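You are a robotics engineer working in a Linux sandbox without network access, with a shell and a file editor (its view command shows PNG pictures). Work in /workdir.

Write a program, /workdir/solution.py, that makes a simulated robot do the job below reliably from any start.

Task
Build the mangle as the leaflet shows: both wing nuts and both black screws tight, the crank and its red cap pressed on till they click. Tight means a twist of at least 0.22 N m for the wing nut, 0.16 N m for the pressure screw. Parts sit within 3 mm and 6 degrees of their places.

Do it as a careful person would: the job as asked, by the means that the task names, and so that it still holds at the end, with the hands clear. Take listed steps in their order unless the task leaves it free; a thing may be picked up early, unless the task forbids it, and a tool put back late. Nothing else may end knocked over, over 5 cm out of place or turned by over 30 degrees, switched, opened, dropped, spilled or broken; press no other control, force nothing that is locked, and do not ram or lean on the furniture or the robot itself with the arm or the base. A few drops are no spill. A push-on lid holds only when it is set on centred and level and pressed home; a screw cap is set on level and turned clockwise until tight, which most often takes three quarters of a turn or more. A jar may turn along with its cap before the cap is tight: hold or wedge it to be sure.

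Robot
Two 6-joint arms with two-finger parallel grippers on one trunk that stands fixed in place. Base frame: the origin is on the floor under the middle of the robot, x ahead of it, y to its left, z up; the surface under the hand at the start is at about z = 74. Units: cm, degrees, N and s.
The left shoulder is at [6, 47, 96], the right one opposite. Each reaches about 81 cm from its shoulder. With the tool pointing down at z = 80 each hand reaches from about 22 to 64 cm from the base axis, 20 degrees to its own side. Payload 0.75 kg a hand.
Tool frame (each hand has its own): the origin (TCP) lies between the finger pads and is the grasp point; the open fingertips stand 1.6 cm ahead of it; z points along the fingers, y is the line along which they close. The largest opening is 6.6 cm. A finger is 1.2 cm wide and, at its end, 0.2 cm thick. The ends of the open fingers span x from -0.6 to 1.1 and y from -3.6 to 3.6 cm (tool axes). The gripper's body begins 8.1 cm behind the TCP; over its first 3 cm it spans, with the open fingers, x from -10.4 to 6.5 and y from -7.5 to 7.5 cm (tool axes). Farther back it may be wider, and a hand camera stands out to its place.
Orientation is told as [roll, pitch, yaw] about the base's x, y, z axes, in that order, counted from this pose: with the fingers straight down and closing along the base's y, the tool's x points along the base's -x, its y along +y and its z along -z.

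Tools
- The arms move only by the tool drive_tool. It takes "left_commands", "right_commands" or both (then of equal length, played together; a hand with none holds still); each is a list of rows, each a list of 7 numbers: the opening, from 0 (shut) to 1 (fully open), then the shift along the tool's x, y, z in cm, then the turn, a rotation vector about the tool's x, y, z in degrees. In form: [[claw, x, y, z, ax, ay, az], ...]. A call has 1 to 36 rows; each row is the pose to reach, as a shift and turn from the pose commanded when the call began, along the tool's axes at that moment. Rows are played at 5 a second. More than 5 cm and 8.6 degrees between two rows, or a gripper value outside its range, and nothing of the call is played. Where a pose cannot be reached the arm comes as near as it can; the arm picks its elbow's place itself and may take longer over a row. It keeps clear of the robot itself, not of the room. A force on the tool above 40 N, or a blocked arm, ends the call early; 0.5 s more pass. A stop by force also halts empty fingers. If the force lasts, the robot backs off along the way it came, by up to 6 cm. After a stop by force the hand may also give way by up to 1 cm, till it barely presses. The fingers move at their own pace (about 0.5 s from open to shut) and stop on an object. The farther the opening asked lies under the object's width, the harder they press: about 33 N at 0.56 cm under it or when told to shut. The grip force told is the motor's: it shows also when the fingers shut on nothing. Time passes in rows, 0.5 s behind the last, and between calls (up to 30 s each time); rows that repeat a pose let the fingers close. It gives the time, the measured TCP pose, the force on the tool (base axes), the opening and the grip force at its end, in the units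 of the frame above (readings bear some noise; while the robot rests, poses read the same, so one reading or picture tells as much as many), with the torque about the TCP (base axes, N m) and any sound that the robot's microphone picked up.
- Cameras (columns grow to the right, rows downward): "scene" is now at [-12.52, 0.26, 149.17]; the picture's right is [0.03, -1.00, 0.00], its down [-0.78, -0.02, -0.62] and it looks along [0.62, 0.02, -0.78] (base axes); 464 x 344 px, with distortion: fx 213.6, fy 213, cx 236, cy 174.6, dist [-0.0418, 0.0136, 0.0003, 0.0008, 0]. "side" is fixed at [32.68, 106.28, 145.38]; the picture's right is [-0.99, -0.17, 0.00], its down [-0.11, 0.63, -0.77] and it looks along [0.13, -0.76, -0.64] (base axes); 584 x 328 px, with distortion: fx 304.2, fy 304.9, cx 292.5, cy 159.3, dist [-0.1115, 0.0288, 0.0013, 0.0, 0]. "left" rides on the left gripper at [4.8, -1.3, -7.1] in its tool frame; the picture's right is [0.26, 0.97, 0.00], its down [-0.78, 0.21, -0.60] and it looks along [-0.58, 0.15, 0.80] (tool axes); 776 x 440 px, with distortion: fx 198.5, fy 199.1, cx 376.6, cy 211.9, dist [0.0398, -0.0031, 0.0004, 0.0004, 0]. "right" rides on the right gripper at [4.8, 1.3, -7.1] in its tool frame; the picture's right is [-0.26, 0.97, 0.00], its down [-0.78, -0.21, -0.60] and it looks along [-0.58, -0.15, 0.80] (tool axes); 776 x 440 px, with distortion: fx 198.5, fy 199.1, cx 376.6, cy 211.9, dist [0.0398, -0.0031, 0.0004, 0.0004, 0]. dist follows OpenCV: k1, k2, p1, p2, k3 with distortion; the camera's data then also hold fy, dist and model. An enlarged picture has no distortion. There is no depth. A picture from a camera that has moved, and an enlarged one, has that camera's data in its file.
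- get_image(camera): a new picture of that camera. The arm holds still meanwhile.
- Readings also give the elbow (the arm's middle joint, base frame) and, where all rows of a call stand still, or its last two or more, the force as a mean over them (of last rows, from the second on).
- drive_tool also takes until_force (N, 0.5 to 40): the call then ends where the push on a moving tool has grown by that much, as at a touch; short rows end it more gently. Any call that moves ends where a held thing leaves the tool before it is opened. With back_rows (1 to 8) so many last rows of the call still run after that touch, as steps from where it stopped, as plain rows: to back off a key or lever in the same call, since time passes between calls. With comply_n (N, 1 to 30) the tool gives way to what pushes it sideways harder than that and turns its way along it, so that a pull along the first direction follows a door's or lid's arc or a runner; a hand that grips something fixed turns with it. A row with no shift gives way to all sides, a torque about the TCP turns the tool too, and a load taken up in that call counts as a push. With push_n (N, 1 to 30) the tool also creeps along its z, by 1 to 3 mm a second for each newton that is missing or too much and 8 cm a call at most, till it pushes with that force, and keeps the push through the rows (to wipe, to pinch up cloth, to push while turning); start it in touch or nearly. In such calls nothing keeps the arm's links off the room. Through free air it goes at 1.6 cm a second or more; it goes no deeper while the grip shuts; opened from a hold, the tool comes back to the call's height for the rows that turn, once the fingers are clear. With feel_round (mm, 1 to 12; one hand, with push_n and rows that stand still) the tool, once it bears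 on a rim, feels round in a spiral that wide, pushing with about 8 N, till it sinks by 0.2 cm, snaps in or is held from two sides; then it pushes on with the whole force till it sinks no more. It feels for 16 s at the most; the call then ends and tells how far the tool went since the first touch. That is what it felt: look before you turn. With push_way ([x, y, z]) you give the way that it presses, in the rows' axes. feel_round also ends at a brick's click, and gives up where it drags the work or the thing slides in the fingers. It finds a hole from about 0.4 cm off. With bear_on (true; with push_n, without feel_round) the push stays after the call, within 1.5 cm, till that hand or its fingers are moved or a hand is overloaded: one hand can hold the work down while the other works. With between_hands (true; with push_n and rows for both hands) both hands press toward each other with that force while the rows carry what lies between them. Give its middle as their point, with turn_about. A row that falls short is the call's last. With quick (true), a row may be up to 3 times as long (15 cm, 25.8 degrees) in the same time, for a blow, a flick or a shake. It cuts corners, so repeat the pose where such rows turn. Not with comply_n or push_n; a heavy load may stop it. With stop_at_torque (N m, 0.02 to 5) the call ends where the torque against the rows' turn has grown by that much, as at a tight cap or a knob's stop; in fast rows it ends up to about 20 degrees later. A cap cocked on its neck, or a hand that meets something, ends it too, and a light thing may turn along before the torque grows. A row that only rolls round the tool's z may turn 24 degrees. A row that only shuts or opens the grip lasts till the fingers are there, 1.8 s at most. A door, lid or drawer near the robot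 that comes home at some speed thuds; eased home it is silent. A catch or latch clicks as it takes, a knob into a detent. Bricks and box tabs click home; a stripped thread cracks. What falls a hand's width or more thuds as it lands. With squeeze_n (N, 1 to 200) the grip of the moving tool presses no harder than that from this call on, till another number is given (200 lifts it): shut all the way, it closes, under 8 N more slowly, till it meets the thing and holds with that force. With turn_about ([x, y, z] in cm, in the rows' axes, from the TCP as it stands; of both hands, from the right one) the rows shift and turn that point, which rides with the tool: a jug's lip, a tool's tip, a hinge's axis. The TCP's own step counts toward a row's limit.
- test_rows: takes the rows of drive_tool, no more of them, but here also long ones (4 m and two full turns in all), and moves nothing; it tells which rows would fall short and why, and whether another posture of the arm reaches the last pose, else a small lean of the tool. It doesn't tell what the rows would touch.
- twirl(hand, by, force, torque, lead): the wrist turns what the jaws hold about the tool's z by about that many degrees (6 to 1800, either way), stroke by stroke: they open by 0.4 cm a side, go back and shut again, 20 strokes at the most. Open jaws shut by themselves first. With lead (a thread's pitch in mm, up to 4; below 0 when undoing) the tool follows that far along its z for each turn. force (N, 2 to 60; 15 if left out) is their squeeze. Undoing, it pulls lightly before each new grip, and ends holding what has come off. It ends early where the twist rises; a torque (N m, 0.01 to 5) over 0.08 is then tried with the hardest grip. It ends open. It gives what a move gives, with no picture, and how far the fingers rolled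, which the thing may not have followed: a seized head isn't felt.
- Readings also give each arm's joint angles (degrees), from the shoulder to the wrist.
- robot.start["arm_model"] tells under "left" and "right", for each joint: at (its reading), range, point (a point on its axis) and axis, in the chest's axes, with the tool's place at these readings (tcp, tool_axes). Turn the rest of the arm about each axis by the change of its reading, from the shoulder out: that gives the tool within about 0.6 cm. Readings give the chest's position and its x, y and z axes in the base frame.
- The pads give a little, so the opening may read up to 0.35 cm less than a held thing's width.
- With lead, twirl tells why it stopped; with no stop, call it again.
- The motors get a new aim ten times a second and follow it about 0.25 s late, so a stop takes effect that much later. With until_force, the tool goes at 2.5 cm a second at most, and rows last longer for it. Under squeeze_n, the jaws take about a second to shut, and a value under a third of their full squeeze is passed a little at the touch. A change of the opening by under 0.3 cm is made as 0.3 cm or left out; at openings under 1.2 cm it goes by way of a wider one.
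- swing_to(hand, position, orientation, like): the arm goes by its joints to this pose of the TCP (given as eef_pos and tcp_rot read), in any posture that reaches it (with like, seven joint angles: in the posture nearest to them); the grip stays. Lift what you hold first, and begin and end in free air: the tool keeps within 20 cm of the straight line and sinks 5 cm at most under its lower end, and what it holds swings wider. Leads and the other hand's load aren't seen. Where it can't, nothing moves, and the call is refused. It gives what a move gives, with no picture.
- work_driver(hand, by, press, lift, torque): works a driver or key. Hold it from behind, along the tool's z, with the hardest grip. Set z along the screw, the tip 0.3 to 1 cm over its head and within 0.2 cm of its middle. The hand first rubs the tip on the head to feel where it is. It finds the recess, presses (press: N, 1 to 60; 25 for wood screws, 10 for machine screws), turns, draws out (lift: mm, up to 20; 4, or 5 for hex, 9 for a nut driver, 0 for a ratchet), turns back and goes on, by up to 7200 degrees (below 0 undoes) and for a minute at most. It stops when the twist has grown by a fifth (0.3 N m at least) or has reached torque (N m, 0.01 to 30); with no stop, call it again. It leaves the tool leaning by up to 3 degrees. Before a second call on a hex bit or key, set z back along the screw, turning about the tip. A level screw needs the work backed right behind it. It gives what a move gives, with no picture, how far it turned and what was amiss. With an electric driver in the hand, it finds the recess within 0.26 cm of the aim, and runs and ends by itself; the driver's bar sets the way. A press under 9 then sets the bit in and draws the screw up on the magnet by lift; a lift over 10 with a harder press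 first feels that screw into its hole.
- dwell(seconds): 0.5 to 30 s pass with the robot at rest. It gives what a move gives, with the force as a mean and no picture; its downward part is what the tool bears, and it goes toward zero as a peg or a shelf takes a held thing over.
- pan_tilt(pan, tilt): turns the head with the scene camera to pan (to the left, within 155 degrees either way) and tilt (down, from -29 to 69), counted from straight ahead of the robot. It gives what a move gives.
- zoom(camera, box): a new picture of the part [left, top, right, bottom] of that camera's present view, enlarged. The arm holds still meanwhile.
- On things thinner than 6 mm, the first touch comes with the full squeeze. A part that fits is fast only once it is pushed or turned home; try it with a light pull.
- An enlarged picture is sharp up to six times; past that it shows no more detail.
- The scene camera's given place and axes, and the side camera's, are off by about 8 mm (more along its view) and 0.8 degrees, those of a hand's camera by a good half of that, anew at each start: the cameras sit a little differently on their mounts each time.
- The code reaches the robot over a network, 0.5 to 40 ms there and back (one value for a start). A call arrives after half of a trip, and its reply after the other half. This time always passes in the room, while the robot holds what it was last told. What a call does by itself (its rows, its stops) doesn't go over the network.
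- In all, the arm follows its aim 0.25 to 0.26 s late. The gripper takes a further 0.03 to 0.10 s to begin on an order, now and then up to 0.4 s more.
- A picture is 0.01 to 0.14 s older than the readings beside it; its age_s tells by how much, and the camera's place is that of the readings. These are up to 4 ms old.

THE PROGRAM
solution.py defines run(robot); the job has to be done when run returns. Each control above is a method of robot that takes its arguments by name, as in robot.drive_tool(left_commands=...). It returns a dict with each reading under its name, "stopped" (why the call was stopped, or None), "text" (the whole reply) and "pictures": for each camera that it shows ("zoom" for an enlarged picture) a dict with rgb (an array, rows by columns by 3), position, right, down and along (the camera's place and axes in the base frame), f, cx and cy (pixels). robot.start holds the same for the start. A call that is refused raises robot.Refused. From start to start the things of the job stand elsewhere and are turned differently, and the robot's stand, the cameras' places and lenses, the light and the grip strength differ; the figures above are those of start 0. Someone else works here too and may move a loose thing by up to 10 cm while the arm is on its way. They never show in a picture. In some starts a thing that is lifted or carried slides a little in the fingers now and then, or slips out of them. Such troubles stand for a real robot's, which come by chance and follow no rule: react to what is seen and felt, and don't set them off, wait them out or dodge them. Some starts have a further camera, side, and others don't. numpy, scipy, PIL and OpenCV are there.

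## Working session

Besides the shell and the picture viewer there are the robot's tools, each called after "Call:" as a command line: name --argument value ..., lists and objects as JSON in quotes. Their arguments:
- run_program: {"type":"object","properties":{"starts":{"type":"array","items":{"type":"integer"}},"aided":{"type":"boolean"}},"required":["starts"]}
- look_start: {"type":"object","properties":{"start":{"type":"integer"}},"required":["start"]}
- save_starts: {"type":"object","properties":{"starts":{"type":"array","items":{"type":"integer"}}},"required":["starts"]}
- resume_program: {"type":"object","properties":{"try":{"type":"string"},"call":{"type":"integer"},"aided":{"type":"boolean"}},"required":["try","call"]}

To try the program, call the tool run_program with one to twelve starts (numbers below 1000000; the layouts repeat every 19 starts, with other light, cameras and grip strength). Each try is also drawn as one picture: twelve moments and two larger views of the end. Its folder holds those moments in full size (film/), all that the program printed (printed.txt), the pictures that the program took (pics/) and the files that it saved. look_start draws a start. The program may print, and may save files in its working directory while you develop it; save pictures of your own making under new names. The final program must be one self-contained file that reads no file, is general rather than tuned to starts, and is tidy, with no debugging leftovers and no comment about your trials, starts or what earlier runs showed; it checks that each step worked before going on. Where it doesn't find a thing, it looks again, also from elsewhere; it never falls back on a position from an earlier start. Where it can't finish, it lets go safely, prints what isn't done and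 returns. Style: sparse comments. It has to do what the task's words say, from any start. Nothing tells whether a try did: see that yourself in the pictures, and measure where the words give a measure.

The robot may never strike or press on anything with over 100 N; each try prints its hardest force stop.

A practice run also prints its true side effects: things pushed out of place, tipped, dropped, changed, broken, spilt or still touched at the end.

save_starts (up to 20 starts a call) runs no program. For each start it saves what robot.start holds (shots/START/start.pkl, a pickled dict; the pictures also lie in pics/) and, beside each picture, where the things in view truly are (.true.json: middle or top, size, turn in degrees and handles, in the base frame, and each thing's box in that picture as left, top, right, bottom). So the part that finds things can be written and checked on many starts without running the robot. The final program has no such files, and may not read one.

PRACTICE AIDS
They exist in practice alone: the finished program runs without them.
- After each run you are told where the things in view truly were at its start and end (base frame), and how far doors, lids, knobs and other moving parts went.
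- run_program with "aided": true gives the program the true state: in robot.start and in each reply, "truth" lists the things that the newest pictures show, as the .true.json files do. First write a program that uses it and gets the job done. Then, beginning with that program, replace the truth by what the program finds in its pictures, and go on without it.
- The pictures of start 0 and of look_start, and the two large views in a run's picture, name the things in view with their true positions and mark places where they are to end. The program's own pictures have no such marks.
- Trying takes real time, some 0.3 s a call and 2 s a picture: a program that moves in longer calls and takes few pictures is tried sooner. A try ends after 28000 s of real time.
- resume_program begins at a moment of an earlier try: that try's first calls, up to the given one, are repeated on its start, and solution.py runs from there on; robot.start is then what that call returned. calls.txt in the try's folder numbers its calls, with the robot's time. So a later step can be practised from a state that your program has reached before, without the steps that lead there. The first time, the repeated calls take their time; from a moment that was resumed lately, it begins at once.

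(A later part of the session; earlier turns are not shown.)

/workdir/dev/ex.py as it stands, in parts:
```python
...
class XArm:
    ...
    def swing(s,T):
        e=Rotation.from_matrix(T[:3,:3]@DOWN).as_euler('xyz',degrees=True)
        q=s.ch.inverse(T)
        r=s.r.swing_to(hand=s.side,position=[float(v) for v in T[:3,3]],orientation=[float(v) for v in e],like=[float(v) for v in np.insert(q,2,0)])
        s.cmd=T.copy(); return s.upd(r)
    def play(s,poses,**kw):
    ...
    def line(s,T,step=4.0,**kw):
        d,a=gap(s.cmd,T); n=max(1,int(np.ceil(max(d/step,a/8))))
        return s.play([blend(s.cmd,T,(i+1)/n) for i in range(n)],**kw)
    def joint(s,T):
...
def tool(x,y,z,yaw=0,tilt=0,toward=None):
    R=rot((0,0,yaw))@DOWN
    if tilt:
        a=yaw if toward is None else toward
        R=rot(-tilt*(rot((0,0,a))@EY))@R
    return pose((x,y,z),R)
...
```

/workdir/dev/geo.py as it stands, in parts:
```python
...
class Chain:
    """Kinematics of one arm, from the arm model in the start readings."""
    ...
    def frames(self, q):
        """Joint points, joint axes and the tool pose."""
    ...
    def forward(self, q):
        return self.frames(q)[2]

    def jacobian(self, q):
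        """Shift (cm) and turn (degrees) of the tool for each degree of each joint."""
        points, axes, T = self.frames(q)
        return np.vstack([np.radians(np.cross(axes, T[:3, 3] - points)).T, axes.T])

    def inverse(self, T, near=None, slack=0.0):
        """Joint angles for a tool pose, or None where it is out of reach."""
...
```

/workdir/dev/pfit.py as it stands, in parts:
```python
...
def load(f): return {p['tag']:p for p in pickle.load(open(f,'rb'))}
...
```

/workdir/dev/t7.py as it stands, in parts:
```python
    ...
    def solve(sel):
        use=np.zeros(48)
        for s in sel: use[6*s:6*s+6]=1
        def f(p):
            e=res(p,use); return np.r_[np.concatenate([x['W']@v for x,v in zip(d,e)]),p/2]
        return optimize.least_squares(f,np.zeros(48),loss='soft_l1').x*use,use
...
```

```bash
cd /workdir; cat dev/t10.py dev/t12.py dev/pfit.py dev/t7.py dev/truth.py dev/sheet.py; cat solution.py
```

```text
import sys; sys.path.insert(0,'/workdir/dev')
from pfit import *
S=load('/workdir/runs/008_start3/shots.pkl'); M=mounts(S)
def cheeks(xi,xo,y,h,v,r,zc,zv):
    half=[slab(xi,xo,[(v,h),(y,h),(y,0),(r,0),(r,zv)]),slab(xi,xo,[(r,0),(r,zc),(r*.866,zc-r*.5),(r*.866,0)]),slab(xi,xo,[(r*.866,0),(r*.866,zc-r*.5),(r*.5,zc-r*.866),(r*.5,0)]),slab(xi,xo,[(r*.5,0),(r*.5,zc-r*.866),(0,zc-r),(0,0)])]
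    return mirrored(mirrored(half,1),0)
def brass_b(xi=.8,xo=1.2,y=1.9,h=2.2,v=.95,r=.66,zc=1.75,zv=1.85,wy=.75,wz=1.1,w0=.01):
    return cheeks(xi,xo,y,h,v,r,zc,zv)+[box(-xi,xi,-wy,wy,w0,wz)],[]
def red_b(xi=.8,xo=1.2,y=1.9,h=2.2,v=.95,r=.66,zc=1.75,zv=1.85,wy=.75,wz=1.1,pr=.55,pz=3.4,pc=3.15,pt=.38,w0=.01):
    s=[a*(1,1,-1)+(0,0,h) for a in cheeks(xi,xo,y,h,v,r,zc,zv)+[box(-xi,xi,-wy,wy,w0,wz)]]
    return s+[lathe([(h-w0,pr),(pc,pr),(pz,pt)])],[]
def button_b(r=1.1,h=1.5,c=.1,z=.7,s=.55,sc=.2,st=.4):
    return [lathe([(z,r),(h-c,r),(h,r-c)],n=24),lathe([(0,st),(sc,s),(z,s)])],[]
def spring_b(r=.97,h=2.8,ri=.7,c=.1,hi=2.7):
    return [lathe([(0,r-c),(c,r),(h-c,r),(h,r-c)],n=24)],[ring(0,0,h+.001,ri)]
def nut_b(r=.8,h=1.2,ri=.42,t=.15,x=1.7,z0=.5,z1=1.1,z2=2.0,x2=1.25,x3=.65,xb=1.7):
    w=np.array([(a,b,c) for b in (-t,t) for a,c in ((.7,z0),(xb,z1),(x,z2),(x2,z2),(x3,h))])
    return [lathe([(0,r),(h,r)])]+mirrored([w],0),[ring(0,0,h+.001,ri)]
def show(name,build,T0,tags,fixed=(),step=.08,rad=.12,reaches=(8,5,3,3),P0={},sig=(2,2,2,4,4,4)):
    P={**defaults(build),**P0}; b=build(**P); sh=Shape(b[0],b[1],step); V=[];Ts=[];O=[]
    for T,tt in zip(T0,tags):
        for t in tt.split():
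            v=View(S[t]); o=occl(S[t],M); f=locate(v,sh,CAM.get(t,inv(v.told))@T,o,rad if t not in CAM else .05,sig=sig); print(t,round(f.score,2),end='; ')
            V.append(v);Ts.append(f.T);O.append(o)
    print(); print(name,end=': '); P,Ts,sh=pfit(build,P,V,Ts,O,step,fixed,reaches,prior=sig)
    return [draw(v,[(sh,T,o)],'sq',2) for v,T,o in zip(V,Ts,O)],Ts
CAM={}
if __name__=='__main__':
    ims,Ts=show('brass',brass_b,[flat(28.5,-1.1,74,-116),flat(28.2,-7.7,74,-85)],['pr0','pr0 pr3 pr4'],('y',)); A=ims
    for t,T,W in zip(('pr0','pr3','pr4'),Ts[1:],[flat(28.2,-7.7,74,-85)]*3): CAM[t]=T@inv(W)
    ims,Ts=show('red',red_b,[flat(35.3,-3.8,74,-97),flat(35.5,-9.5,74,-72)],['pr0 pr3','pr0 pr3 pr4 pr5'],('y',)); A+=ims
    CAM['pr5']=Ts[-1]@inv(flat(35.5,-9.5,74,-72))
    pickle.dump(CAM,open('/workdir/dev/cam8.pkl','wb'))
    sheet(A,5,320)
from pfit import *
S=load('/workdir/runs/008_start3/shots.pkl'); M=mounts(S)
TINT={'right':table_tint(View(S['pr1_full'])),'left':table_tint(View(S['pl3_full']))}
def knob(R,ri,z0,z1,c):
    out=[]
    for k in range(3):
        o=[(x,y,z) for z,d in((z0,0),(z1-c,0),(z1,c)) for s in(1,-1) for x,y in ((s*(R-d),0.12),(s*(R-d),-0.12),(s*(R-.13-d),.36),(s*(R-.13-d),-.36),(s*(ri-d)*.866,(ri-d)*.5),(s*(ri-d)*.866,-(ri-d)*.5))]
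        out.append(apply(turn(0,0,60*k),np.array(o)))
    return out
def button_b(r=1.1,h=1.5,c=.1,z=.72,s=.62,sc=.2,st=.42):
    return [lathe([(z,r),(h-c,r),(h,r-c)],n=24),lathe([(0,st),(sc,s),(z,s)])],[],dict(colours='brass')
def spring_b(r=.97,h=2.9,c=.12,z=0.01):
    return [lathe([(z,r-c),(z+c,r),(h-c,r),(h,r-c)],n=24)],[],dict(colours='steel',creases=False)
def screw_b(R=1.6,ri=1.36,z0=5.5,z1=6.8,c=.12,s=.38):
    return knob(R,ri,z0,z1,c)+[lathe([(3.4,s),(z0,s)],n=12)],[],dict(colours=['black']*3+['steel'])
def block_b(x=5,y=1.5,h=3,z0=5,s=.38,d=3):
    return [box(-x,x,-y,y,0,h)]+[lathe([(h,s),(z0,s)],k*d,0,12) for k in(1,-1)],[],dict(colours=['wood','steel','steel'])
def crank_b(r=1.15,h=1.5,ri=.62,L=4.8,w=.7,t=.6,r0=.6,r1=.9,z1=2.2,z2=5.2,z3=5.6,r3=.55,e=5.5):
    return [lathe([(0,r),(h,r)],n=24),box(0,e,-w,w,0,t),lathe([(t,r0),(z1,r1),(z2,r1),(z3,r3)],L,0,24)],[ring(0,0,h+.001,ri)],dict(colours=['green','green','wood'])
def cap_b(r=1.05,h=1.3,z1=.9,z2=1.15,r2=.98,r3=.8):
    return [lathe([(0,r),(z1,r),(z2,r2),(h,r3)],n=24)],[],dict(colours='red',creases=False)
def rrect(x,y,r,z):
    return np.array([(sx*(x-r)+r*math.cos(a),sy*(y-r)+r*math.sin(a),z) for k,(sx,sy) in enumerate(((1,1),(-1,1),(-1,-1),(1,-1))) for a in (k+np.arange(4)/3)*np.pi/2])
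def pan_b(x=8.5,y=5,h=2,r=1.,t=.2,d=0.01):
    return [np.vstack([rrect(x-d,y-d,r,0),rrect(x,y,r,h)])],[rrect(x-t,y-t,r-t,h+.001)],dict(colours='white')
def lying(prof,n=24): return lathe(prof,n=n)[:,[2,0,1]]
def blue_b(r=2,l=9,c=.15,s=.6,e=12.4):
    return [lying([(-l,r-c),(c-l,r),(l-c,r),(l,r-c)]),lying([(-e,s),(e,s)],16)],[],dict(colours=['blue','steel'])
def cream_b(r=2,l=9,c=.15,s=.6,e=12.4,e2=15.3,c0=12.2,c1=12.6,cr=.9):
    return [lying([(-l,r-c),(c-l,r),(l-c,r),(l,r-c)]),lying([(-e,s),(e2,s)],16),lying([(c0,cr),(c1,cr)],16)],[],dict(colours=['cream','steel','steel'])
def board_b(x=11.8,y0=1.8,y1=2.0,y2=4.0,xt=8.5,h=1,r=.4,hx=10.5,ht=1):
    return [box(-x,x,-y0,y1,0,h),np.vstack([box(-xt,xt,y1,y2,0,h)[[0,1,4,5]],box(-xt,xt,y1,y2,0,ht)[[2,3,6,7]]])],[ring(k*hx,0,h+.001,r,12) for k in(1,-1)],dict(colours='wood')
def bar_b(x=11.8,xi=9.2,y=4.6,h=1.2,w=1.4,rw=.45,rz=2.6,rx=7.5,r=.47,rm=.45,sy=3.1,z1=2.3,z2=1.6):
    rib=np.array([(a*k,b,c) for k in(1,-1) for b in(rw,-rw) for a,c in((rx,h),(rx*.85,z2),(rx*.5,z1),(rx*.12,rz))])
    return mirrored([box(xi,x,-y,y,0,h)],0)+[box(-xi,xi,-w,w,0,h),rib],[ring(k*10.5,j*sy,h+.001,r if j else rm,12) for k in(1,-1) for j in(-1,0,1)],dict(colours='green')
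def show(name,build,T0,tags,fixed=(),step=.08,reaches=(12,8,5,3,3),P0={},sig=(2,2,2,3,3,3),yaws=(0,),reach=2.5,scale=8):
    P={**defaults(build),**P0}; sh=mk(build(**P),step); V=[];Ts=[];O=[]
    for T,tt in zip(T0,tags):
        for t in tt.split():
            v=View(S[t],TINT[S[t]['cam']]); o=occl(S[t],M); C=inv(CAM[t]) if t in CAM else v.told
            pl=Plan(v,C,T[:3,3],18 if scale<8 else 10,T[2,3]+sh.middle[2],scale,o)
            sc,W=max((pl.match(sh,T@turn(0,0,a),reach) for a in yaws),key=lambda m:m[0]); sc,W=pl.match(sh,W,.6)
            f=locate(v,sh,inv(C)@W,o,.025,sig=sig); print(t,round(sc,2),round(f.score,2),np.round([*(C@f.T)[:3,3],yaw_of(C@f.T)],1),end='; ')
            V.append(v);Ts.append(f.T);O.append(o)
    print(); print(name,end=': '); P,Ts,sh=pfit(build,P,V,Ts,O,step,fixed,reaches,prior=sig)
    return [draw(v,[(sh,T,o)],'sq',2) for v,T,o in zip(V,Ts,O)],Ts
CAM=pickle.load(open('cam8.pkl','rb')); CAM.pop('pr3')
if __name__=='__main__':
    A=[]
    A+=show('button',button_b,[flat(24.4,-17.7,74,0),flat(30.3,-26.8,74,0)],['pr1 pr4','pr1'],('r',))[0]
    A+=show('spring',spring_b,[flat(29.4,-16.3,74,0),flat(33.9,-17.3,74,0)],['pr1 pr4','pr4'],('r','z'),reach=1.5)[0]
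    A+=show('crank',crank_b,[flat(40.3,-18,74,22)],['pr2 pr3 pr4 pr5'],('h',),yaws=range(-20,21,5))[0]
    A+=show('cap',cap_b,[flat(55,-7.7,74,22)],['pr7 pr3 pr5'],('r',))[0]
    A+=show('block',block_b,[flat(41.5,-26,74,60)],['pr3 pr2'],('x','z0'),yaws=range(-20,21,5),reach=3)[0]
    sheet(A,5,320)
# multi-view fitting of model dimensions (development only)
import pickle,sys; sys.path.insert(0,'/workdir/dev')
from shapes import *
from sheet import sheet
np.set_printoptions(precision=2,suppress=True,linewidth=200)
def load(f): return {p['tag']:p for p in pickle.load(open(f,'rb'))}
def draw(view,items,crop=True,scale=1.0,pad=20):
    im=cv2.resize(view.rgb,None,fx=scale,fy=scale,interpolation=cv2.INTER_CUBIC); allp=[]
    for k,(shape,T,others) in enumerate(items):
        i,uv,n,rim=view.outline(shape,T,others); allp.append(uv)
        for p,r in zip((uv+.5)*scale-.5,rim): cv2.circle(im,(int(p[0]*16),int(p[1]*16)),12,(255,0,255) if r else (255,255,0),-1,cv2.LINE_AA,4)
    if crop and len(allp[0]):
        a=allp[0]*scale; c=(a.min(0)+a.max(0))/2; h=(a.max(0)-a.min(0))/2+pad
        if crop=='sq': h[:]=h.max()
        im=im[max(0,int(c[1]-h[1])):int(c[1]+h[1]),max(0,int(c[0]-h[0])):int(c[0]+h[0])]
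    return im
def verts(b):
    return np.vstack(list(b[0])+list(b[1]))
def pfit(build,P,views,Ts,others=None,step=.2,fixed=(),reaches=(8,5,3,3),prior=(3,3,3,8,8,8),psig=.5):
    P=dict(P); keys=[k for k in P if k not in fixed]; Ts=[T.copy() for T in Ts]; A=[T.copy() for T in Ts]; K=len(keys); P0=dict(P)
    others=others or [()]*len(views)
    for reach in reaches:
        b=build(**P); sh=mk(b,step); V0=verts(b)
        dV=np.array([(verts(build(**{**P,k:P[k]+.01}))-V0)/.01 for k in keys])
        a,bb,t=sh.links; dP=(1-t)*dV[:,a]+t*dV[:,bb]
        data=[]
        for v,T,o in zip(views,Ts,others):
            i,uv,n,rim=v.outline(sh,T,o,3000); off,wt=peaks(v.profiles(uv,n,reach+2)); data.append((i,uv,n,off,wt*v.suits(uv,n,off,sh.colour[i],rim)))
        x=np.zeros(K)
        for sigma in np.geomspace(reach/2,max(.8,reach/5),6):
            N=K+6*len(views); H=np.zeros((N,N)); g=np.zeros(N); sc=[]
            H[:K,:K]+=np.eye(K)/psig**2; g[:K]-=np.array([P[k]-P0[k] for k in keys]+x)/psig**2
            for m,(v,(i,uv,n,off,wt)) in enumerate(zip(views,data)):
                pts=sh.points[i]+np.tensordot(x,dP[:,i],1)
                now=((v.project(apply(Ts[m],pts))-uv)*n).sum(1); tg,firm=pull(off,wt,now,sigma)
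                Jp=pixel_rates(v,Ts[m],pts,n); J=np.c_[(dP[:,i]*Jp[None,:,:3]).sum(2).T,Jp]
                idx=np.r_[np.arange(K),K+6*m+np.arange(6)]
                H[np.ix_(idx,idx)]+=J.T@(J*firm[:,None]); g[idx]+=J.T@(firm*(tg-now))
                pr=spread(*prior); H[np.ix_(idx[K:],idx[K:])]+=pr; g[idx[K:]]-=pr@untwist(inv(A[m])@Ts[m]); sc.append(firm.mean())
            d=np.linalg.solve(H,g); x+=d[:K]
            for m in range(len(views)): Ts[m]=Ts[m]@twist(d[K+6*m:][:6])
        for k,dx in zip(keys,x): P[k]+=dx
    sd=np.sqrt(np.diag(np.linalg.inv(H))[:K])
    print(', '.join(f'{k}={P[k]:.2f}'+('?' if s>.03 else '') for k,s in zip(keys,sd)),' firm',np.array(sc))
    b=build(**P)
    return P,Ts,mk(b,step)
def frame_b(bx=12.2,by=7,bz=1.2,xo=11.1,xi=9.9,py=4.6,su=1.5,sl=.8,zt=16.5,zc1=12.7,zc0=12,zs=4.5,zb=7,zb2=6.3,yb=8.6,rx=9,ry=5.5,rz=1.8,rt=.3,ys=3.1,zp=17.5,yp=6.8,zq=8.6,yf=6.5,rs=.38,rp=.36,rq=.3,zz=19.6,ch=.2,cp=.15,cq=.15,ct=.15,cb=.15):
    wx=(xo+xi)/2
    half=[slab(xi,xo,[(sl,zs),(py,zs),(py,zc1),(su,zc1),(sl,zc0)]),np.vstack([box(xi,xo,su,py,zc1,zt-ct),box(xi+ct,xo-ct,su+ct,py-ct,zt-ct,zt)[1::2]]),slab(xi,xo,[(py,zs),(yb,zb2),(yb,zb),(py,zb)]),
          lathe([(zb,rq),(zq-cq,rq),(zq,rq-.14)],wx,yp,12)]
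    wall=mirrored(half,1)+[slab(xi,xo,[(-yf,bz),(yf,bz),(py,zs),(-py,zs)]),box(rx-rt,rx,-ry+rt,ry-rt,bz,rz)]
    s=mirrored(wall,0)+mirrored([box(-rx,rx,ry-rt,ry,bz,rz)],1)+[np.vstack([box(-bx,bx,-by,by,cb,bz-cb),box(cb-bx,bx-cb,cb-by,by-cb,0,bz)])]
    for k in (1,-1): s+=[lathe([(zt,rs),(zz-ch,rs),(zz,rs-.16)],k*wx,k*ys,12),lathe([(zt,rp),(zp-cp,rp),(zp,rp-.14)],k*wx,-k*ys,12)]
    return s,[]
def defaults(f):
    import inspect
    return {k:float(v.default) for k,v in inspect.signature(f).parameters.items()}
def mounts(S):
    out={}
    for side in ('left','right'):
        p=[p for p in S.values() if p['cam']==side and 'dist' in p and p['open']>6][0]; v=View(p)
        out[side]=find_mount(v,inv(v.told)@p['T'],p['open']).T
    return out
def occl(p,M): return fingers(M[p['cam']],p['open']) if p['cam'] in M else []
def locate(v,sh,T0,o=(),rad=.12,sig=(2,2,2,4,4,4),reaches=(24,12,6)):
    return max([refine(v,sh,T,spread(*sig),o,reaches=reaches) for sc,T in slide(v,sh,T0,v.f[0]*rad,o,keep=4)],key=lambda f:f.score)

def mk(b,step): return Shape(b[0],b[1],step,**(b[2] if len(b)>2 else {}))
def table_tint(v,cam=None):
    cam=v.told if cam is None else cam
    uv=np.mgrid[0:v.w:4,0:v.h:4].reshape(2,-1).T; d=v.rays(uv)@cam[:3,:3].T; P=cam[:3,3]+d*((74-cam[2,3])/d[:,2:])
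    ok=(d[:,2]<0)&(P[:,0]>27)&(P[:,0]<62)&(P[:,1]>-30)&(P[:,1]<70); c=v.chroma[uv[ok,1],uv[ok,0]]; l=v.light[uv[ok,1],uv[ok,0]]
    return np.median(c[l>np.median(l)],0)
from pfit import *
S=load('/workdir/runs/007_start3/shots.pkl'); M=mounts(S); sh=frame_shape()
D,st=pickle.load(open('cal3.pkl','rb')); F0=flat(47.1,16.1,74,-86)
for side in D:
    ch=Chain(st,side); d=[x for x in D[side] if x['score']>.3]
    def tq(q):
        pts,ax,T=ch.frames(q); cs=[(pts[1]+pts[2])/2,(pts[2]+pts[3])/2,pts[3]+T[:3,2]*9]; ms=[.8,1.0,1.0]; out=np.zeros(6)
        for j in range(6):
            for c,m,l in zip(cs,ms,(1,2,5)):
                if l>=j: out[j]+=ax[j]@np.cross(c-pts[j],[0,0,-9.8*m])/100
        return out
    for x in d:
        x['q']=ch.inverse(x['T'],x['q']); x['tq']=tq(x['q']); x['qc']=ch.inverse(x['cmd'],x['q']); x['lag']=x['qc']-x['q']
    def pred(p,x):
        q=x['q']+p[:6]+p[6:12]*x['tq']+p[24:30]*np.tanh(x['tq']/.05)+p[30:36]*np.clip(x['lag'],-.3,.3)+p[36:42]*np.sin(np.radians(x['q']))+p[42:48]*np.cos(np.radians(x['q']))
        return inv(ch.forward(q)@twist(p[12:18]))@F0@twist(p[18:24])
    def res(p,use): return np.array([untwist(inv(pred(p*use,x))@x['X']) for x in d])
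    def solve(sel):
        use=np.zeros(48)
        for s in sel: use[6*s:6*s+6]=1
        def f(p):
            e=res(p,use); return np.r_[np.concatenate([x['W']@v for x,v in zip(d,e)]),p/2]
        return optimize.least_squares(f,np.zeros(48),loss='soft_l1').x*use,use
    for it in range(2):
        for x in d:
            C=np.linalg.inv(x['info']+np.eye(6)*.01)*9+carry(inv(x['X']))@np.diag([.05,.05,.05,.1,.1,.1])**2@carry(inv(x['X'])).T; x['W']=np.linalg.cholesky(np.linalg.inv(C)).T
        p,use=solve([0,1,2,3]); ch_=[]
        for x in d:
            v=View(S[x["k"]],(0,-.15)); T=M[side]@pred(p,x); f=refine(v,sh,T,spread(1,1,1,2,2,2),occl(S[x['k']],M),reaches=(6,4,3))
            ch_.append(f.score-x['score'])
            if f.score>x['score']-.01: x.update(X=inv(M[side])@f.T,score=f.score,info=f.info)
        print(np.sort(ch_)[[0,1,2,-8,-5,-3,-2,-1]])
    for name,sel in (('off',[0,3]),('+flex',[0,1,2,3]),('+lash',[0,1,2,3,4]),('+lag',[0,1,2,3,4,5]),('+sin',[0,1,2,3,4,5,6,7])):
        p,use=solve(sel); e=np.array([untwist(pred(p,x)@inv(x['X'])) for x in d]); print(side,name,1.48*np.median(np.abs(e),0),e.std(0))
        if name in('+flex','+lag'): print(p.reshape(-1,6)[:len(sel)])
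    if side=='left':
        for x,ee in zip(d,e):
            if x['k'][:6] in('left15','left40','left45','left20'): print(x['k'],ee,x['lag'])
import json,glob
def truth(n):
    d={}
    for f in sorted(glob.glob(f'/workdir/shots/{n}/pics/*.true.json')):
        for t in json.load(open(f))['things']:
            d[(t['name'],tuple(t['centre']))]=t
    return list(d.values())
if __name__=='__main__':
    import sys; sys.path.insert(0,'/workdir/dev')
    from geo import *
    for n in range(19):
        T=truth(n); f=[t for t in T if t['name']=='mangle frame'][0]
        F=flat(*f['centre'][:2],74,f['yaw'])
        s=f"{n:2d} F({f['centre'][0]:.0f},{f['centre'][1]:.0f},{f['yaw']:.0f}) "
        for k in (-1,1):
            p=apply(F,(10.5*k,0,0))[:2]
            s+=f"| {'LR'[k>0]}wall dL={np.linalg.norm(p-(6,47)):.0f} dR={np.linalg.norm(p-(6,-47)):.0f} "
        for t in T:
            if t['name'] in('drip pan','top bar') or 'screw' in t['name'] or 'crank' in t['name'] or 'cap' in t['name'] or 'nut' in t['name']:
                p=np.array(t['centre'][:2]); s+=f" {t['name'].split()[-1]}({p[0]:.0f},{p[1]:.0f}):{np.linalg.norm(p-(6,47)):.0f}/{np.linalg.norm(p-(6,-47)):.0f}"
        print(s)
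import sys,pickle,cv2,numpy as np
def sheet(ims,cols=2,w=776,out='/workdir/pics/a.png',tags=None):
    o=[]
    for i,im in enumerate(ims):
        im=cv2.resize(im,(w,int(im.shape[0]*w/im.shape[1])),interpolation=cv2.INTER_AREA if im.shape[1]>w else cv2.INTER_CUBIC).copy()
        if tags: cv2.putText(im,str(tags[i]),(4,14),0,.5,(255,0,255),1,cv2.LINE_AA)
        o.append(im)
    rows=[]
    for i in range(0,len(o),cols):
        r=o[i:i+cols]; h=max(x.shape[0] for x in r)
        r=[np.pad(x,((0,h-x.shape[0]),(0,0),(0,0))) for x in r]+[np.zeros((h,w,3),np.uint8)]*(cols-len(r))
        rows.append(np.hstack(r))
    cv2.imwrite(out,np.vstack(rows)[:,:,::-1])
if __name__=='__main__':
    S=pickle.load(open(sys.argv[1],'rb')); tags=sys.argv[4:]
    if not tags: print([p['tag'] for p in S]); sys.exit()
    P=[p for t in tags for p in S if p['tag']==t]
    sheet([p['rgb'] for p in P],int(sys.argv[2]),int(sys.argv[3]),tags=[p['tag'] for p in P])
import sys; sys.path.insert(0,'/workdir/dev')
from ex import *
def run(robot):
    t0=time.time()
    L=XArm(robot,'left'); R=XArm(robot,'right')
    R.swing(tool(25,-55,108,0))
    T=tool(44,12,99,-25); L.swing(T); q0=L.ch.inverse(T)
    def go(qs): L.play([L.ch.forward(q) for q in qs]); return L.ch.inverse(L.T,L.q)-q0
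    d=np.array([1.5,3,3,1.5,2,2])*np.array([1,1,-1,1,1,1])
    for name,seq in (('one',[-1,-1,0]),('four',[-1,-1,-.6,-.35,-.15,0]),('slow',[-1,-1,-.7,-.5,-.35,-.25,-.18,-.12,-.07,-.03,0]),('hold',[-1,-1,0,0,0,0]),('dither',[-1,.6,-.45,.35,-.28,.22,-.16,.1,0])):
        Q=np.array([go([q0+d*s for s in seq]) for i in range(7)]); print(name,Q.mean(0),Q.std(0))
    log=[]; rng=np.random.default_rng(0); q=L.ch.inverse(L.cmd)
    for i in range(50):
        while 1:
            az=rng.uniform(-60,20); r=rng.uniform(30,66); T=tool(6+r*math.cos(az/57.3),47+r*math.sin(az/57.3),rng.uniform(99,104),az+rng.uniform(-100,100),rng.choice([0,0,20,40]),az)
            if L.ch.inverse(T,slack=.5) is not None and T[0,3]<56 and T[1,3]>-8: break
        for k in range(2):
            qa=L.ch.inverse(L.T,L.q); L.joint(T); log.append((qa,L.ch.inverse(T),L.ch.inverse(L.T,L.q),L.F))
            T=L.ch.forward(L.ch.inverse(T)+rng.uniform(1.5,3,6)*rng.choice([-1,1],6)*[1,1,1,1,1,1])
            if L.ch.inverse(T,slack=.1) is None or T[2,3]<97: break
    pickle.dump(log,open('lag.pkl','wb')); print(time.time()-t0)
```

View /workdir/pics/l3.png

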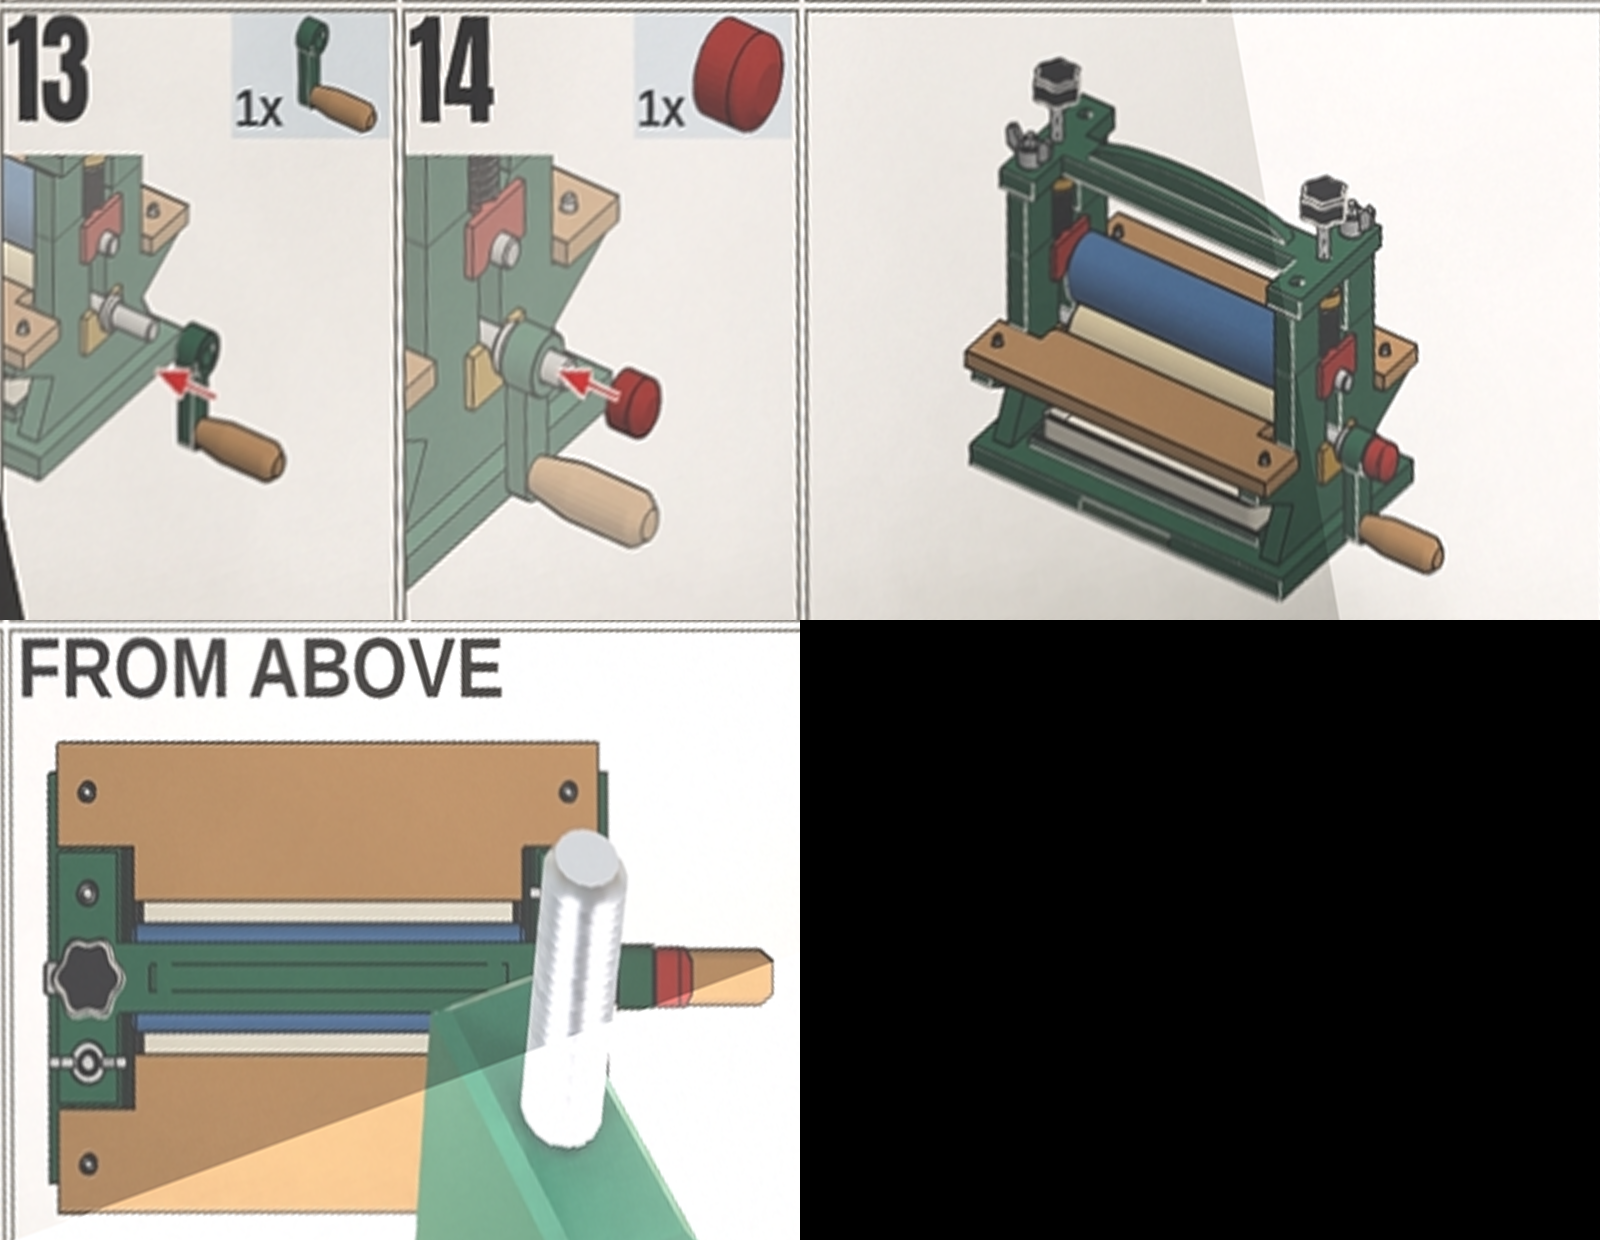

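View /workdir/start0/pics/000_scene.png

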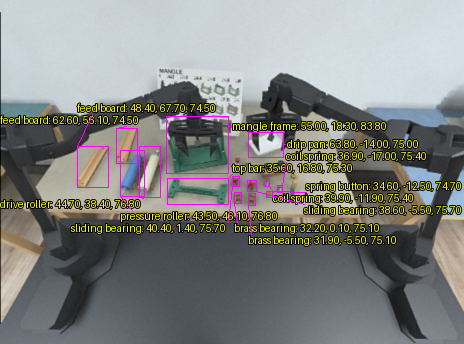

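```bash
cd /workdir/dev; cat > t13.py <<'E'
from pfit import *
import matplotlib; matplotlib.use('Agg'); import matplotlib.pyplot as plt
fig,ax=plt.subplots(2,6,figsize=(20,8))
for r,n in enumerate((2,4)):
    L=pickle.load(open(f'/workdir/runs/014_start{n}/lag.pkl','rb')); st=pickle.load(open(f'/workdir/shots/{n}/start.pkl','rb')); ch=Chain(st,'left')
    def tq(q):
        pts,axs,T=ch.frames(q); out=np.zeros((6,3))
        for m,(c,l) in enumerate((((pts[2]-pts[1]),1),((pts[3]-pts[2]),2),(T[:3,2]*20,5))):
            for j in range(6):
                if l>=j: out[j,m]=axs[j]@np.cross(c,[0,0,-1])/30
        return out
    qa,qc,qb,F=(np.array(c) for c in zip(*L)); G=np.array([tq(q) for q in qb]); s=np.sign(qc-qa); mv=np.abs(qb-qa); lag=qb-qc
    for j in range(6):
        s=np.sign(qb-qa)[:,j]; g=G[:,j]; ok=mv[:,j]>.3
        A=np.c_[g,np.ones(len(g)),s,s[:,None]*np.abs(g)]
        x=np.linalg.lstsq(A[ok].T@A[ok]+np.eye(8)*.02,A[ok].T@lag[ok,j],rcond=None)[0]; e=lag[:,j]-A@x
        big=mv[:,j]>5
        print(n,j,x,'rms',e[ok&big].std().round(2),e[ok&~big].std().round(2),ok.sum())
        ax[r,j].scatter(qb[:,j] if j in(0,3,5) else g@[2.5,1.5,.5],lag[:,j],c=np.where(s>0,'r','b'),s=np.clip(mv[:,j]*3,3,40))
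plt.tight_layout(); plt.savefig('/workdir/pics/a.png',dpi=70)
E
python t13.py; python - <<'E'
import pickle
s=pickle.load(open('/workdir/shots/2/start.pkl','rb')); print(s.keys()); print(s['arm_model']['left']['range']); print(s['text'][:1500] if 'text' in s else '')
E
```

```text
dict_keys(['stopped', 'text', 'time', 'left_eef_pos', 'left_tcp_rot', 'left_ft_force', 'left_moment', 'left_opening', 'left_finger_force', 'left_joint angles', 'left_elbow', 'right_eef_pos', 'right_tcp_rot', 'right_ft_force', 'right_moment', 'right_opening', 'right_finger_force', 'right_joint angles', 'right_elbow', 'chest position', 'chest axes', 'head pan, tilt', 'pictures', 'arm_model'])
[[-175.0, 175.0], [-104.0, 70.0], [0.0, 0.0], [2.0, 178.0], [-175.0, 175.0], [-105.0, 126.0], [-175.0, 175.0]]
time: 0.0
left_eef_pos: [41.64, 26.43, 103.03]
left_tcp_rot: [0.6, 1.0, -0.2]
left_ft_force: [-0.1, 0.3, 0.1]
left_moment: [0.04, -0.01, -0.02]
left_opening: 6.6
left_finger_force: 0.0
left_joint angles: [30.0, 11.0, 0.0, 81.4, 0.0, 88.7, 29.8]
left_elbow: [15.99, 41.2, 124.31]
right_eef_pos: [33.57, -10.86, 104.44]
right_tcp_rot: [-1.0, 0.8, 0.2]
right_ft_force: [0.2, -0.7, -0.4]
right_moment: [-0.01, 0.02, 0.0]
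right_opening: 6.6
right_finger_force: 0.1
right_joint angles: [52.7, 20.3, 0.0, 65.2, 0.0, 95.8, 52.4]
right_elbow: [15.71, -34.29, 122.11]
chest position: [-0.01, 0.01, 95.99]
chest axes: [[1.0, 0.0, 0.0], [0.0, 1.0, 0.0], [0.0, 0.0, 1.0]]
head pan, tilt: [12.1, 43.1]Traceback (most recent call last):
  File "/workdir/dev/t13.py", line 2, in <module>
    import matplotlib; matplotlib.use('Agg'); import matplotlib.pyplot as plt
    ^^^^^^^^^^^^^^^^^
ModuleNotFoundError: No module named 'matplotlib'
```

View /workdir/pics/a.png

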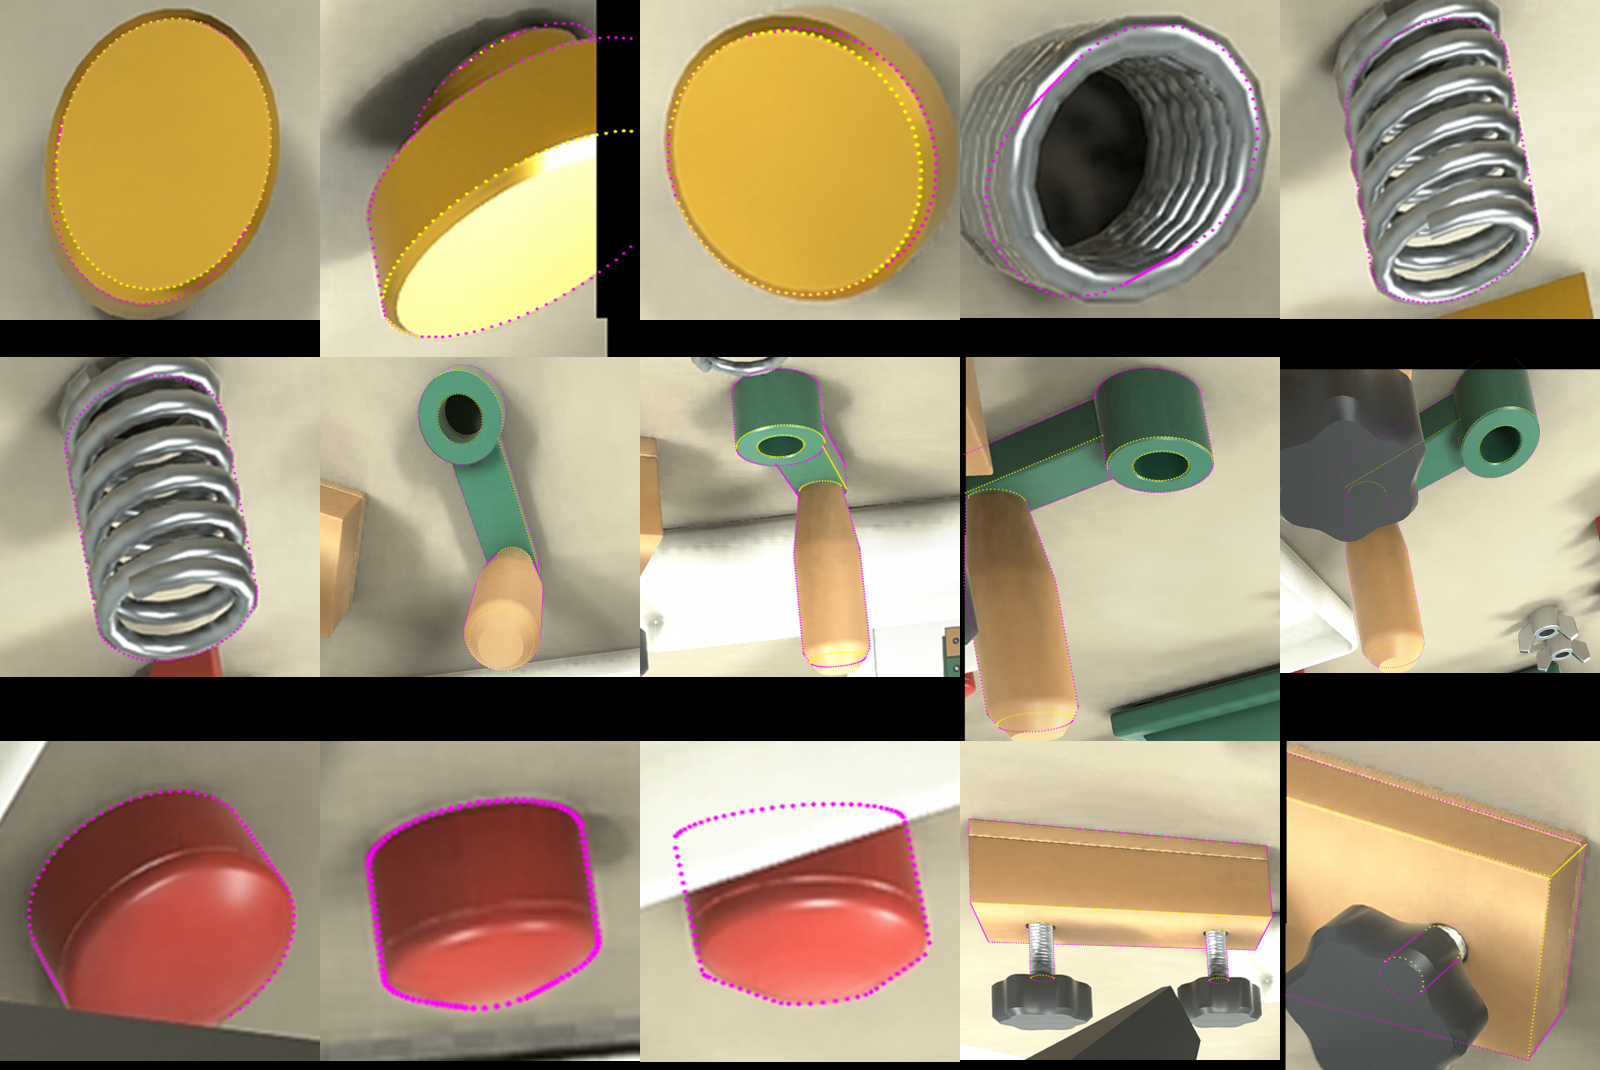

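```bash
cd /workdir/dev; cat > plot.py <<'E'
import cv2,numpy as np
def scatter(x,y,c=None,s=3,title='',w=320,h=260,line=False):
    im=np.full((h,w,3),255,np.uint8); x=np.asarray(x,float); y=np.asarray(y,float)
    x0,x1,y0,y1=x.min(),x.max()+1e-9,y.min(),y.max()+1e-9
    u=30+(x-x0)/(x1-x0)*(w-40); v=h-20-(y-y0)/(y1-y0)*(h-40)
    if y0<0<y1: yy=int(h-20+y0/(y1-y0)*(h-40)); cv2.line(im,(0,yy),(w,yy),(200,200,200))
    for i in range(len(x)):
        col=(0,0,0) if c is None else c[i]
        cv2.circle(im,(int(u[i]),int(v[i])),int(np.broadcast_to(s,x.shape)[i]),col,-1)
        if line and i: cv2.line(im,(int(u[i]),int(v[i])),(int(u[i-1]),int(v[i-1])),col)
    for t,p in ((f'{y1:.2f}',(0,22)),(f'{y0:.2f}',(0,h-20)),(f'{x0:.2f}',(30,h-4)),(f'{x1:.2f}',(w-50,h-4)),(title,(100,12))): cv2.putText(im,t,p,0,.4,(0,0,0),1,cv2.LINE_AA)
    return im
E
sed -i 's/^import matplotlib.*/from plot import scatter/; s/^fig,ax=.*/I=[]/; s/^        ax\[r,j\].*/        I.append(scatter(qb[:,j] if j in(0,3,5) else g@[2.5,1.5,.5],lag[:,j],[(255,0,0) if k>0 else (0,0,255) for k in s],np.where(big,4,2),str(j)))/; s/^plt.tight.*/sheet(I,6,260)/' t13.py; python t13.py
```

```text
2 0 [ 0.    0.    0.   -0.04 -0.18  0.    0.    0.  ] rms 0.24 0.2 95
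2 1 [ 0.92  0.29  0.26  0.28 -0.77 -0.22  0.1   0.18] rms 0.25 0.21 92
2 2 [ 0.    0.12 -0.07  0.5  -0.15 -0.   -0.45  0.03] rms 0.41 0.33 93
2 3 [ 0.    0.    0.99  0.04 -0.19  0.    0.   -1.43] rms nan 0.2 92
2 4 [ 0.    0.    0.66 -0.04 -0.25  0.    0.    0.13] rms 0.32 0.24 96
2 5 [ 0.    0.    0.   -0.07 -0.38  0.    0.   -0.  ] rms 0.33 0.3 96
4 0 [ 0.    0.    0.   -0.07 -0.22  0.    0.    0.  ] rms 0.18 0.15 95
4 1 [ 0.84 -0.34  0.09  0.94 -0.67 -0.43  0.17  0.08] rms 0.23 0.25 95
4 2 [ 0.    2.53  0.2  -1.89 -0.84 -0.    0.17  0.5 ] rms 0.35 0.35 93
4 3 [ 0.    0.    0.15  0.08 -0.16  0.    0.   -0.78] rms nan 0.2 94
4 4 [ 0.    0.    0.34 -0.02 -0.17  0.    0.   -0.05] rms 0.24 0.28 96
4 5 [ 0.    0.    0.   -0.09 -0.45  0.    0.   -0.  ] rms 0.28 0.26 93
numpy/_core/_methods.py:222: RuntimeWarning: Degrees of freedom <= 0 for slice
  ret = _var(a, axis=axis, dtype=dtype, out=out, ddof=ddof,
numpy/_core/_methods.py:180: RuntimeWarning: invalid value encountered in divide
  arrmean = um.true_divide(arrmean, div, out=arrmean,
numpy/_core/_methods.py:214: RuntimeWarning: invalid value encountered in scalar divide
  ret = ret.dtype.type(ret / rcount)
```

View /workdir/pics/a.png

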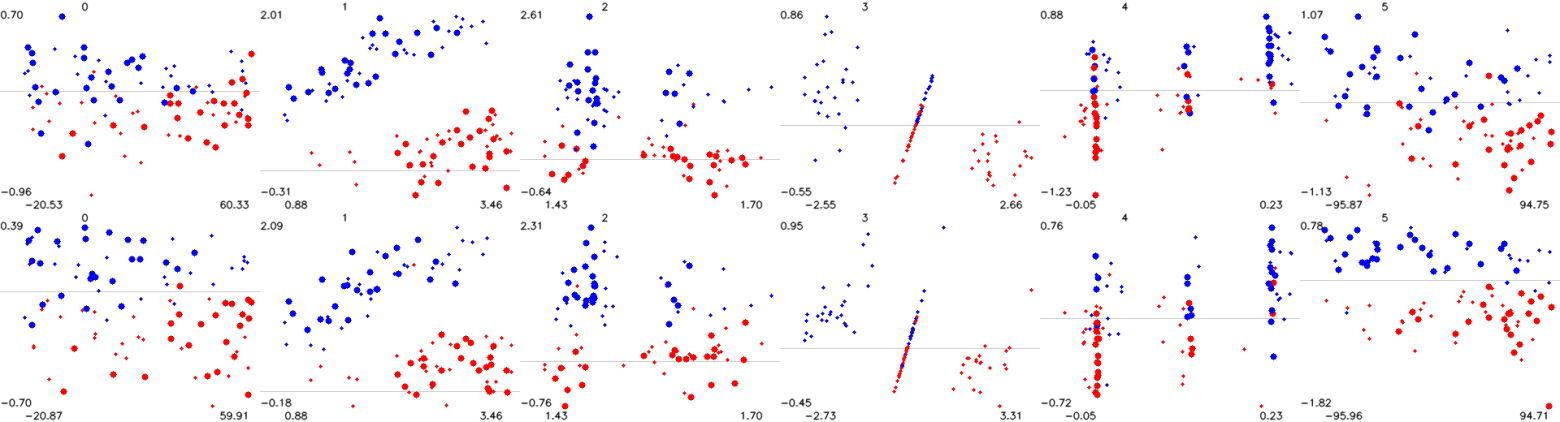

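```bash
cd /workdir/dev; cat >> t13.py <<'E'
print('---')
for n in (2,4):
    L=pickle.load(open(f'/workdir/runs/014_start{n}/lag.pkl','rb'))
    qa,qc,qb,F=(np.array(c) for c in zip(*L)); G=np.array([tq(q) for q in qb]); lag=qb-qc; E=[]
    for j in range(6):
        s=np.sign(qb-qa)[:,j]; g=G[:,j]; A=np.c_[g,np.ones(len(g)),s,s[:,None]*np.abs(g)]
        x=np.linalg.solve(A.T@A+np.eye(8)*.02,A.T@lag[:,j]); e=lag[:,j]-A@x; E.append(e)
        fs=np.linspace(.02,12,6000); P=np.abs(np.exp(2j*np.pi*fs[:,None]*qc[:,j])@e)**2/(e@e)
        print(n,j,'ac',[round(float(np.corrcoef(e[k:],e[:-k])[0,1]),2) for k in (1,2,3,5)],'peak',round(1/fs[P.argmax()],3),P.max().round(1),'speed',np.corrcoef(e,np.clip(qb-qa,-8,8)[:,j])[0,1].round(2))
    print(np.corrcoef(E))
E
python t13.py 2>/dev/null | sed -n '/---/,$p'; sed -n 1,3p ../runs/014_start2/calls.txt | cut -c1-300; sed -n 8,20p ../runs/014_start2/calls.txt | cut -c1-300
```

```text
---
2 0 ac [0.09, -0.09, 0.1, -0.02] peak 0.56 8.7 speed 0.05
2 1 ac [0.2, -0.0, -0.11, -0.02] peak 0.482 7.1 speed -0.12
2 2 ac [0.03, 0.04, -0.08, -0.26] peak 0.275 7.0 speed -0.15
2 3 ac [0.15, 0.1, 0.16, -0.0] peak 3.501 4.8 speed -0.02
2 4 ac [-0.02, -0.19, -0.1, -0.1] peak 0.112 9.9 speed -0.02
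2 5 ac [0.18, -0.07, 0.02, 0.0] peak 0.137 10.6 speed 0.01
[[ 1.   -0.08  0.06 -0.54 -0.04  0.63]
 [-0.08  1.   -0.73  0.03  0.41 -0.05]
 [ 0.06 -0.73  1.    0.12 -0.73  0.01]
 [-0.54  0.03  0.12  1.    0.01 -0.63]
 [-0.04  0.41 -0.73  0.01  1.   -0.02]
 [ 0.63 -0.05  0.01 -0.63 -0.02  1.  ]]
4 0 ac [-0.05, -0.13, 0.08, 0.08] peak 0.14 7.5 speed -0.0
4 1 ac [0.14, -0.08, -0.07, 0.01] peak 0.184 10.3 speed -0.1
4 2 ac [0.21, -0.14, 0.03, 0.07] peak 0.207 9.0 speed -0.14
4 3 ac [-0.03, -0.04, -0.19, 0.05] peak 0.366 3.6 speed 0.03
4 4 ac [0.24, -0.07, -0.07, 0.0] peak 0.112 6.9 speed -0.06
4 5 ac [0.1, 0.02, -0.12, -0.08] peak 0.205 8.1 speed -0.09
[[ 1.   -0.01  0.08 -0.44 -0.05  0.56]
 [-0.01  1.   -0.69 -0.16  0.27  0.21]
 [ 0.08 -0.69  1.    0.13 -0.63 -0.14]
 [-0.44 -0.16  0.13  1.   -0.04 -0.72]
 [-0.05  0.27 -0.63 -0.04  1.    0.04]
 [ 0.56  0.21 -0.14 -0.72  0.04  1.  ]]
1 2.2 s swing_to
2 3.5 s swing_to
3 4.6 s drive_tool
8 10.2 s drive_tool
9 11.3 s drive_tool
10 13.0 s drive_tool
11 14.7 s drive_tool
12 16.4 s drive_tool
13 18.1 s drive_tool
14 19.9 s drive_tool
15 21.6 s drive_tool
16 23.3 s drive_tool
17 26.0 s drive_tool
18 28.7 s drive_tool
19 31.4 s drive_tool
20 34.1 s drive_tool
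```

```bash
cd /workdir; cat > solution.py <<'E'
import sys; sys.path.insert(0,'/workdir/dev')
from ex import *
def run(robot):
    L=XArm(robot,'left')
    for step,n,rows in ((.1,10,1),(.3,10,1),(.3,10,4),(1,10,1),(1,10,4),(2.5,8,2)):
        T=tool(40,25,104,-25); L.swing(T); q0=L.ch.inverse(T)
        d=np.array([1,.7,-1,.5,.7,1])*step/.9; q=q0+d/np.abs(d).max()*2
        L.joint(L.ch.forward(q)); E=[];F=[]
        for i in range(n):
            L.play([L.ch.forward(q+d*(k+1)/rows) for k in range(rows)]); q=q+d
            E.append(L.ch.inverse(L.T,L.q)-q); F.append(L.ch.jacobian(q).T@np.r_[L.F/100*57.3,L.last['left_moment']])
        E=np.array(E); F=np.array(F); print(step,rows,E.mean(0),np.diff(E,axis=0).std(0)/1.41,'tau',F.mean(0),F.std(0))
E
```

```text
(no output)
```

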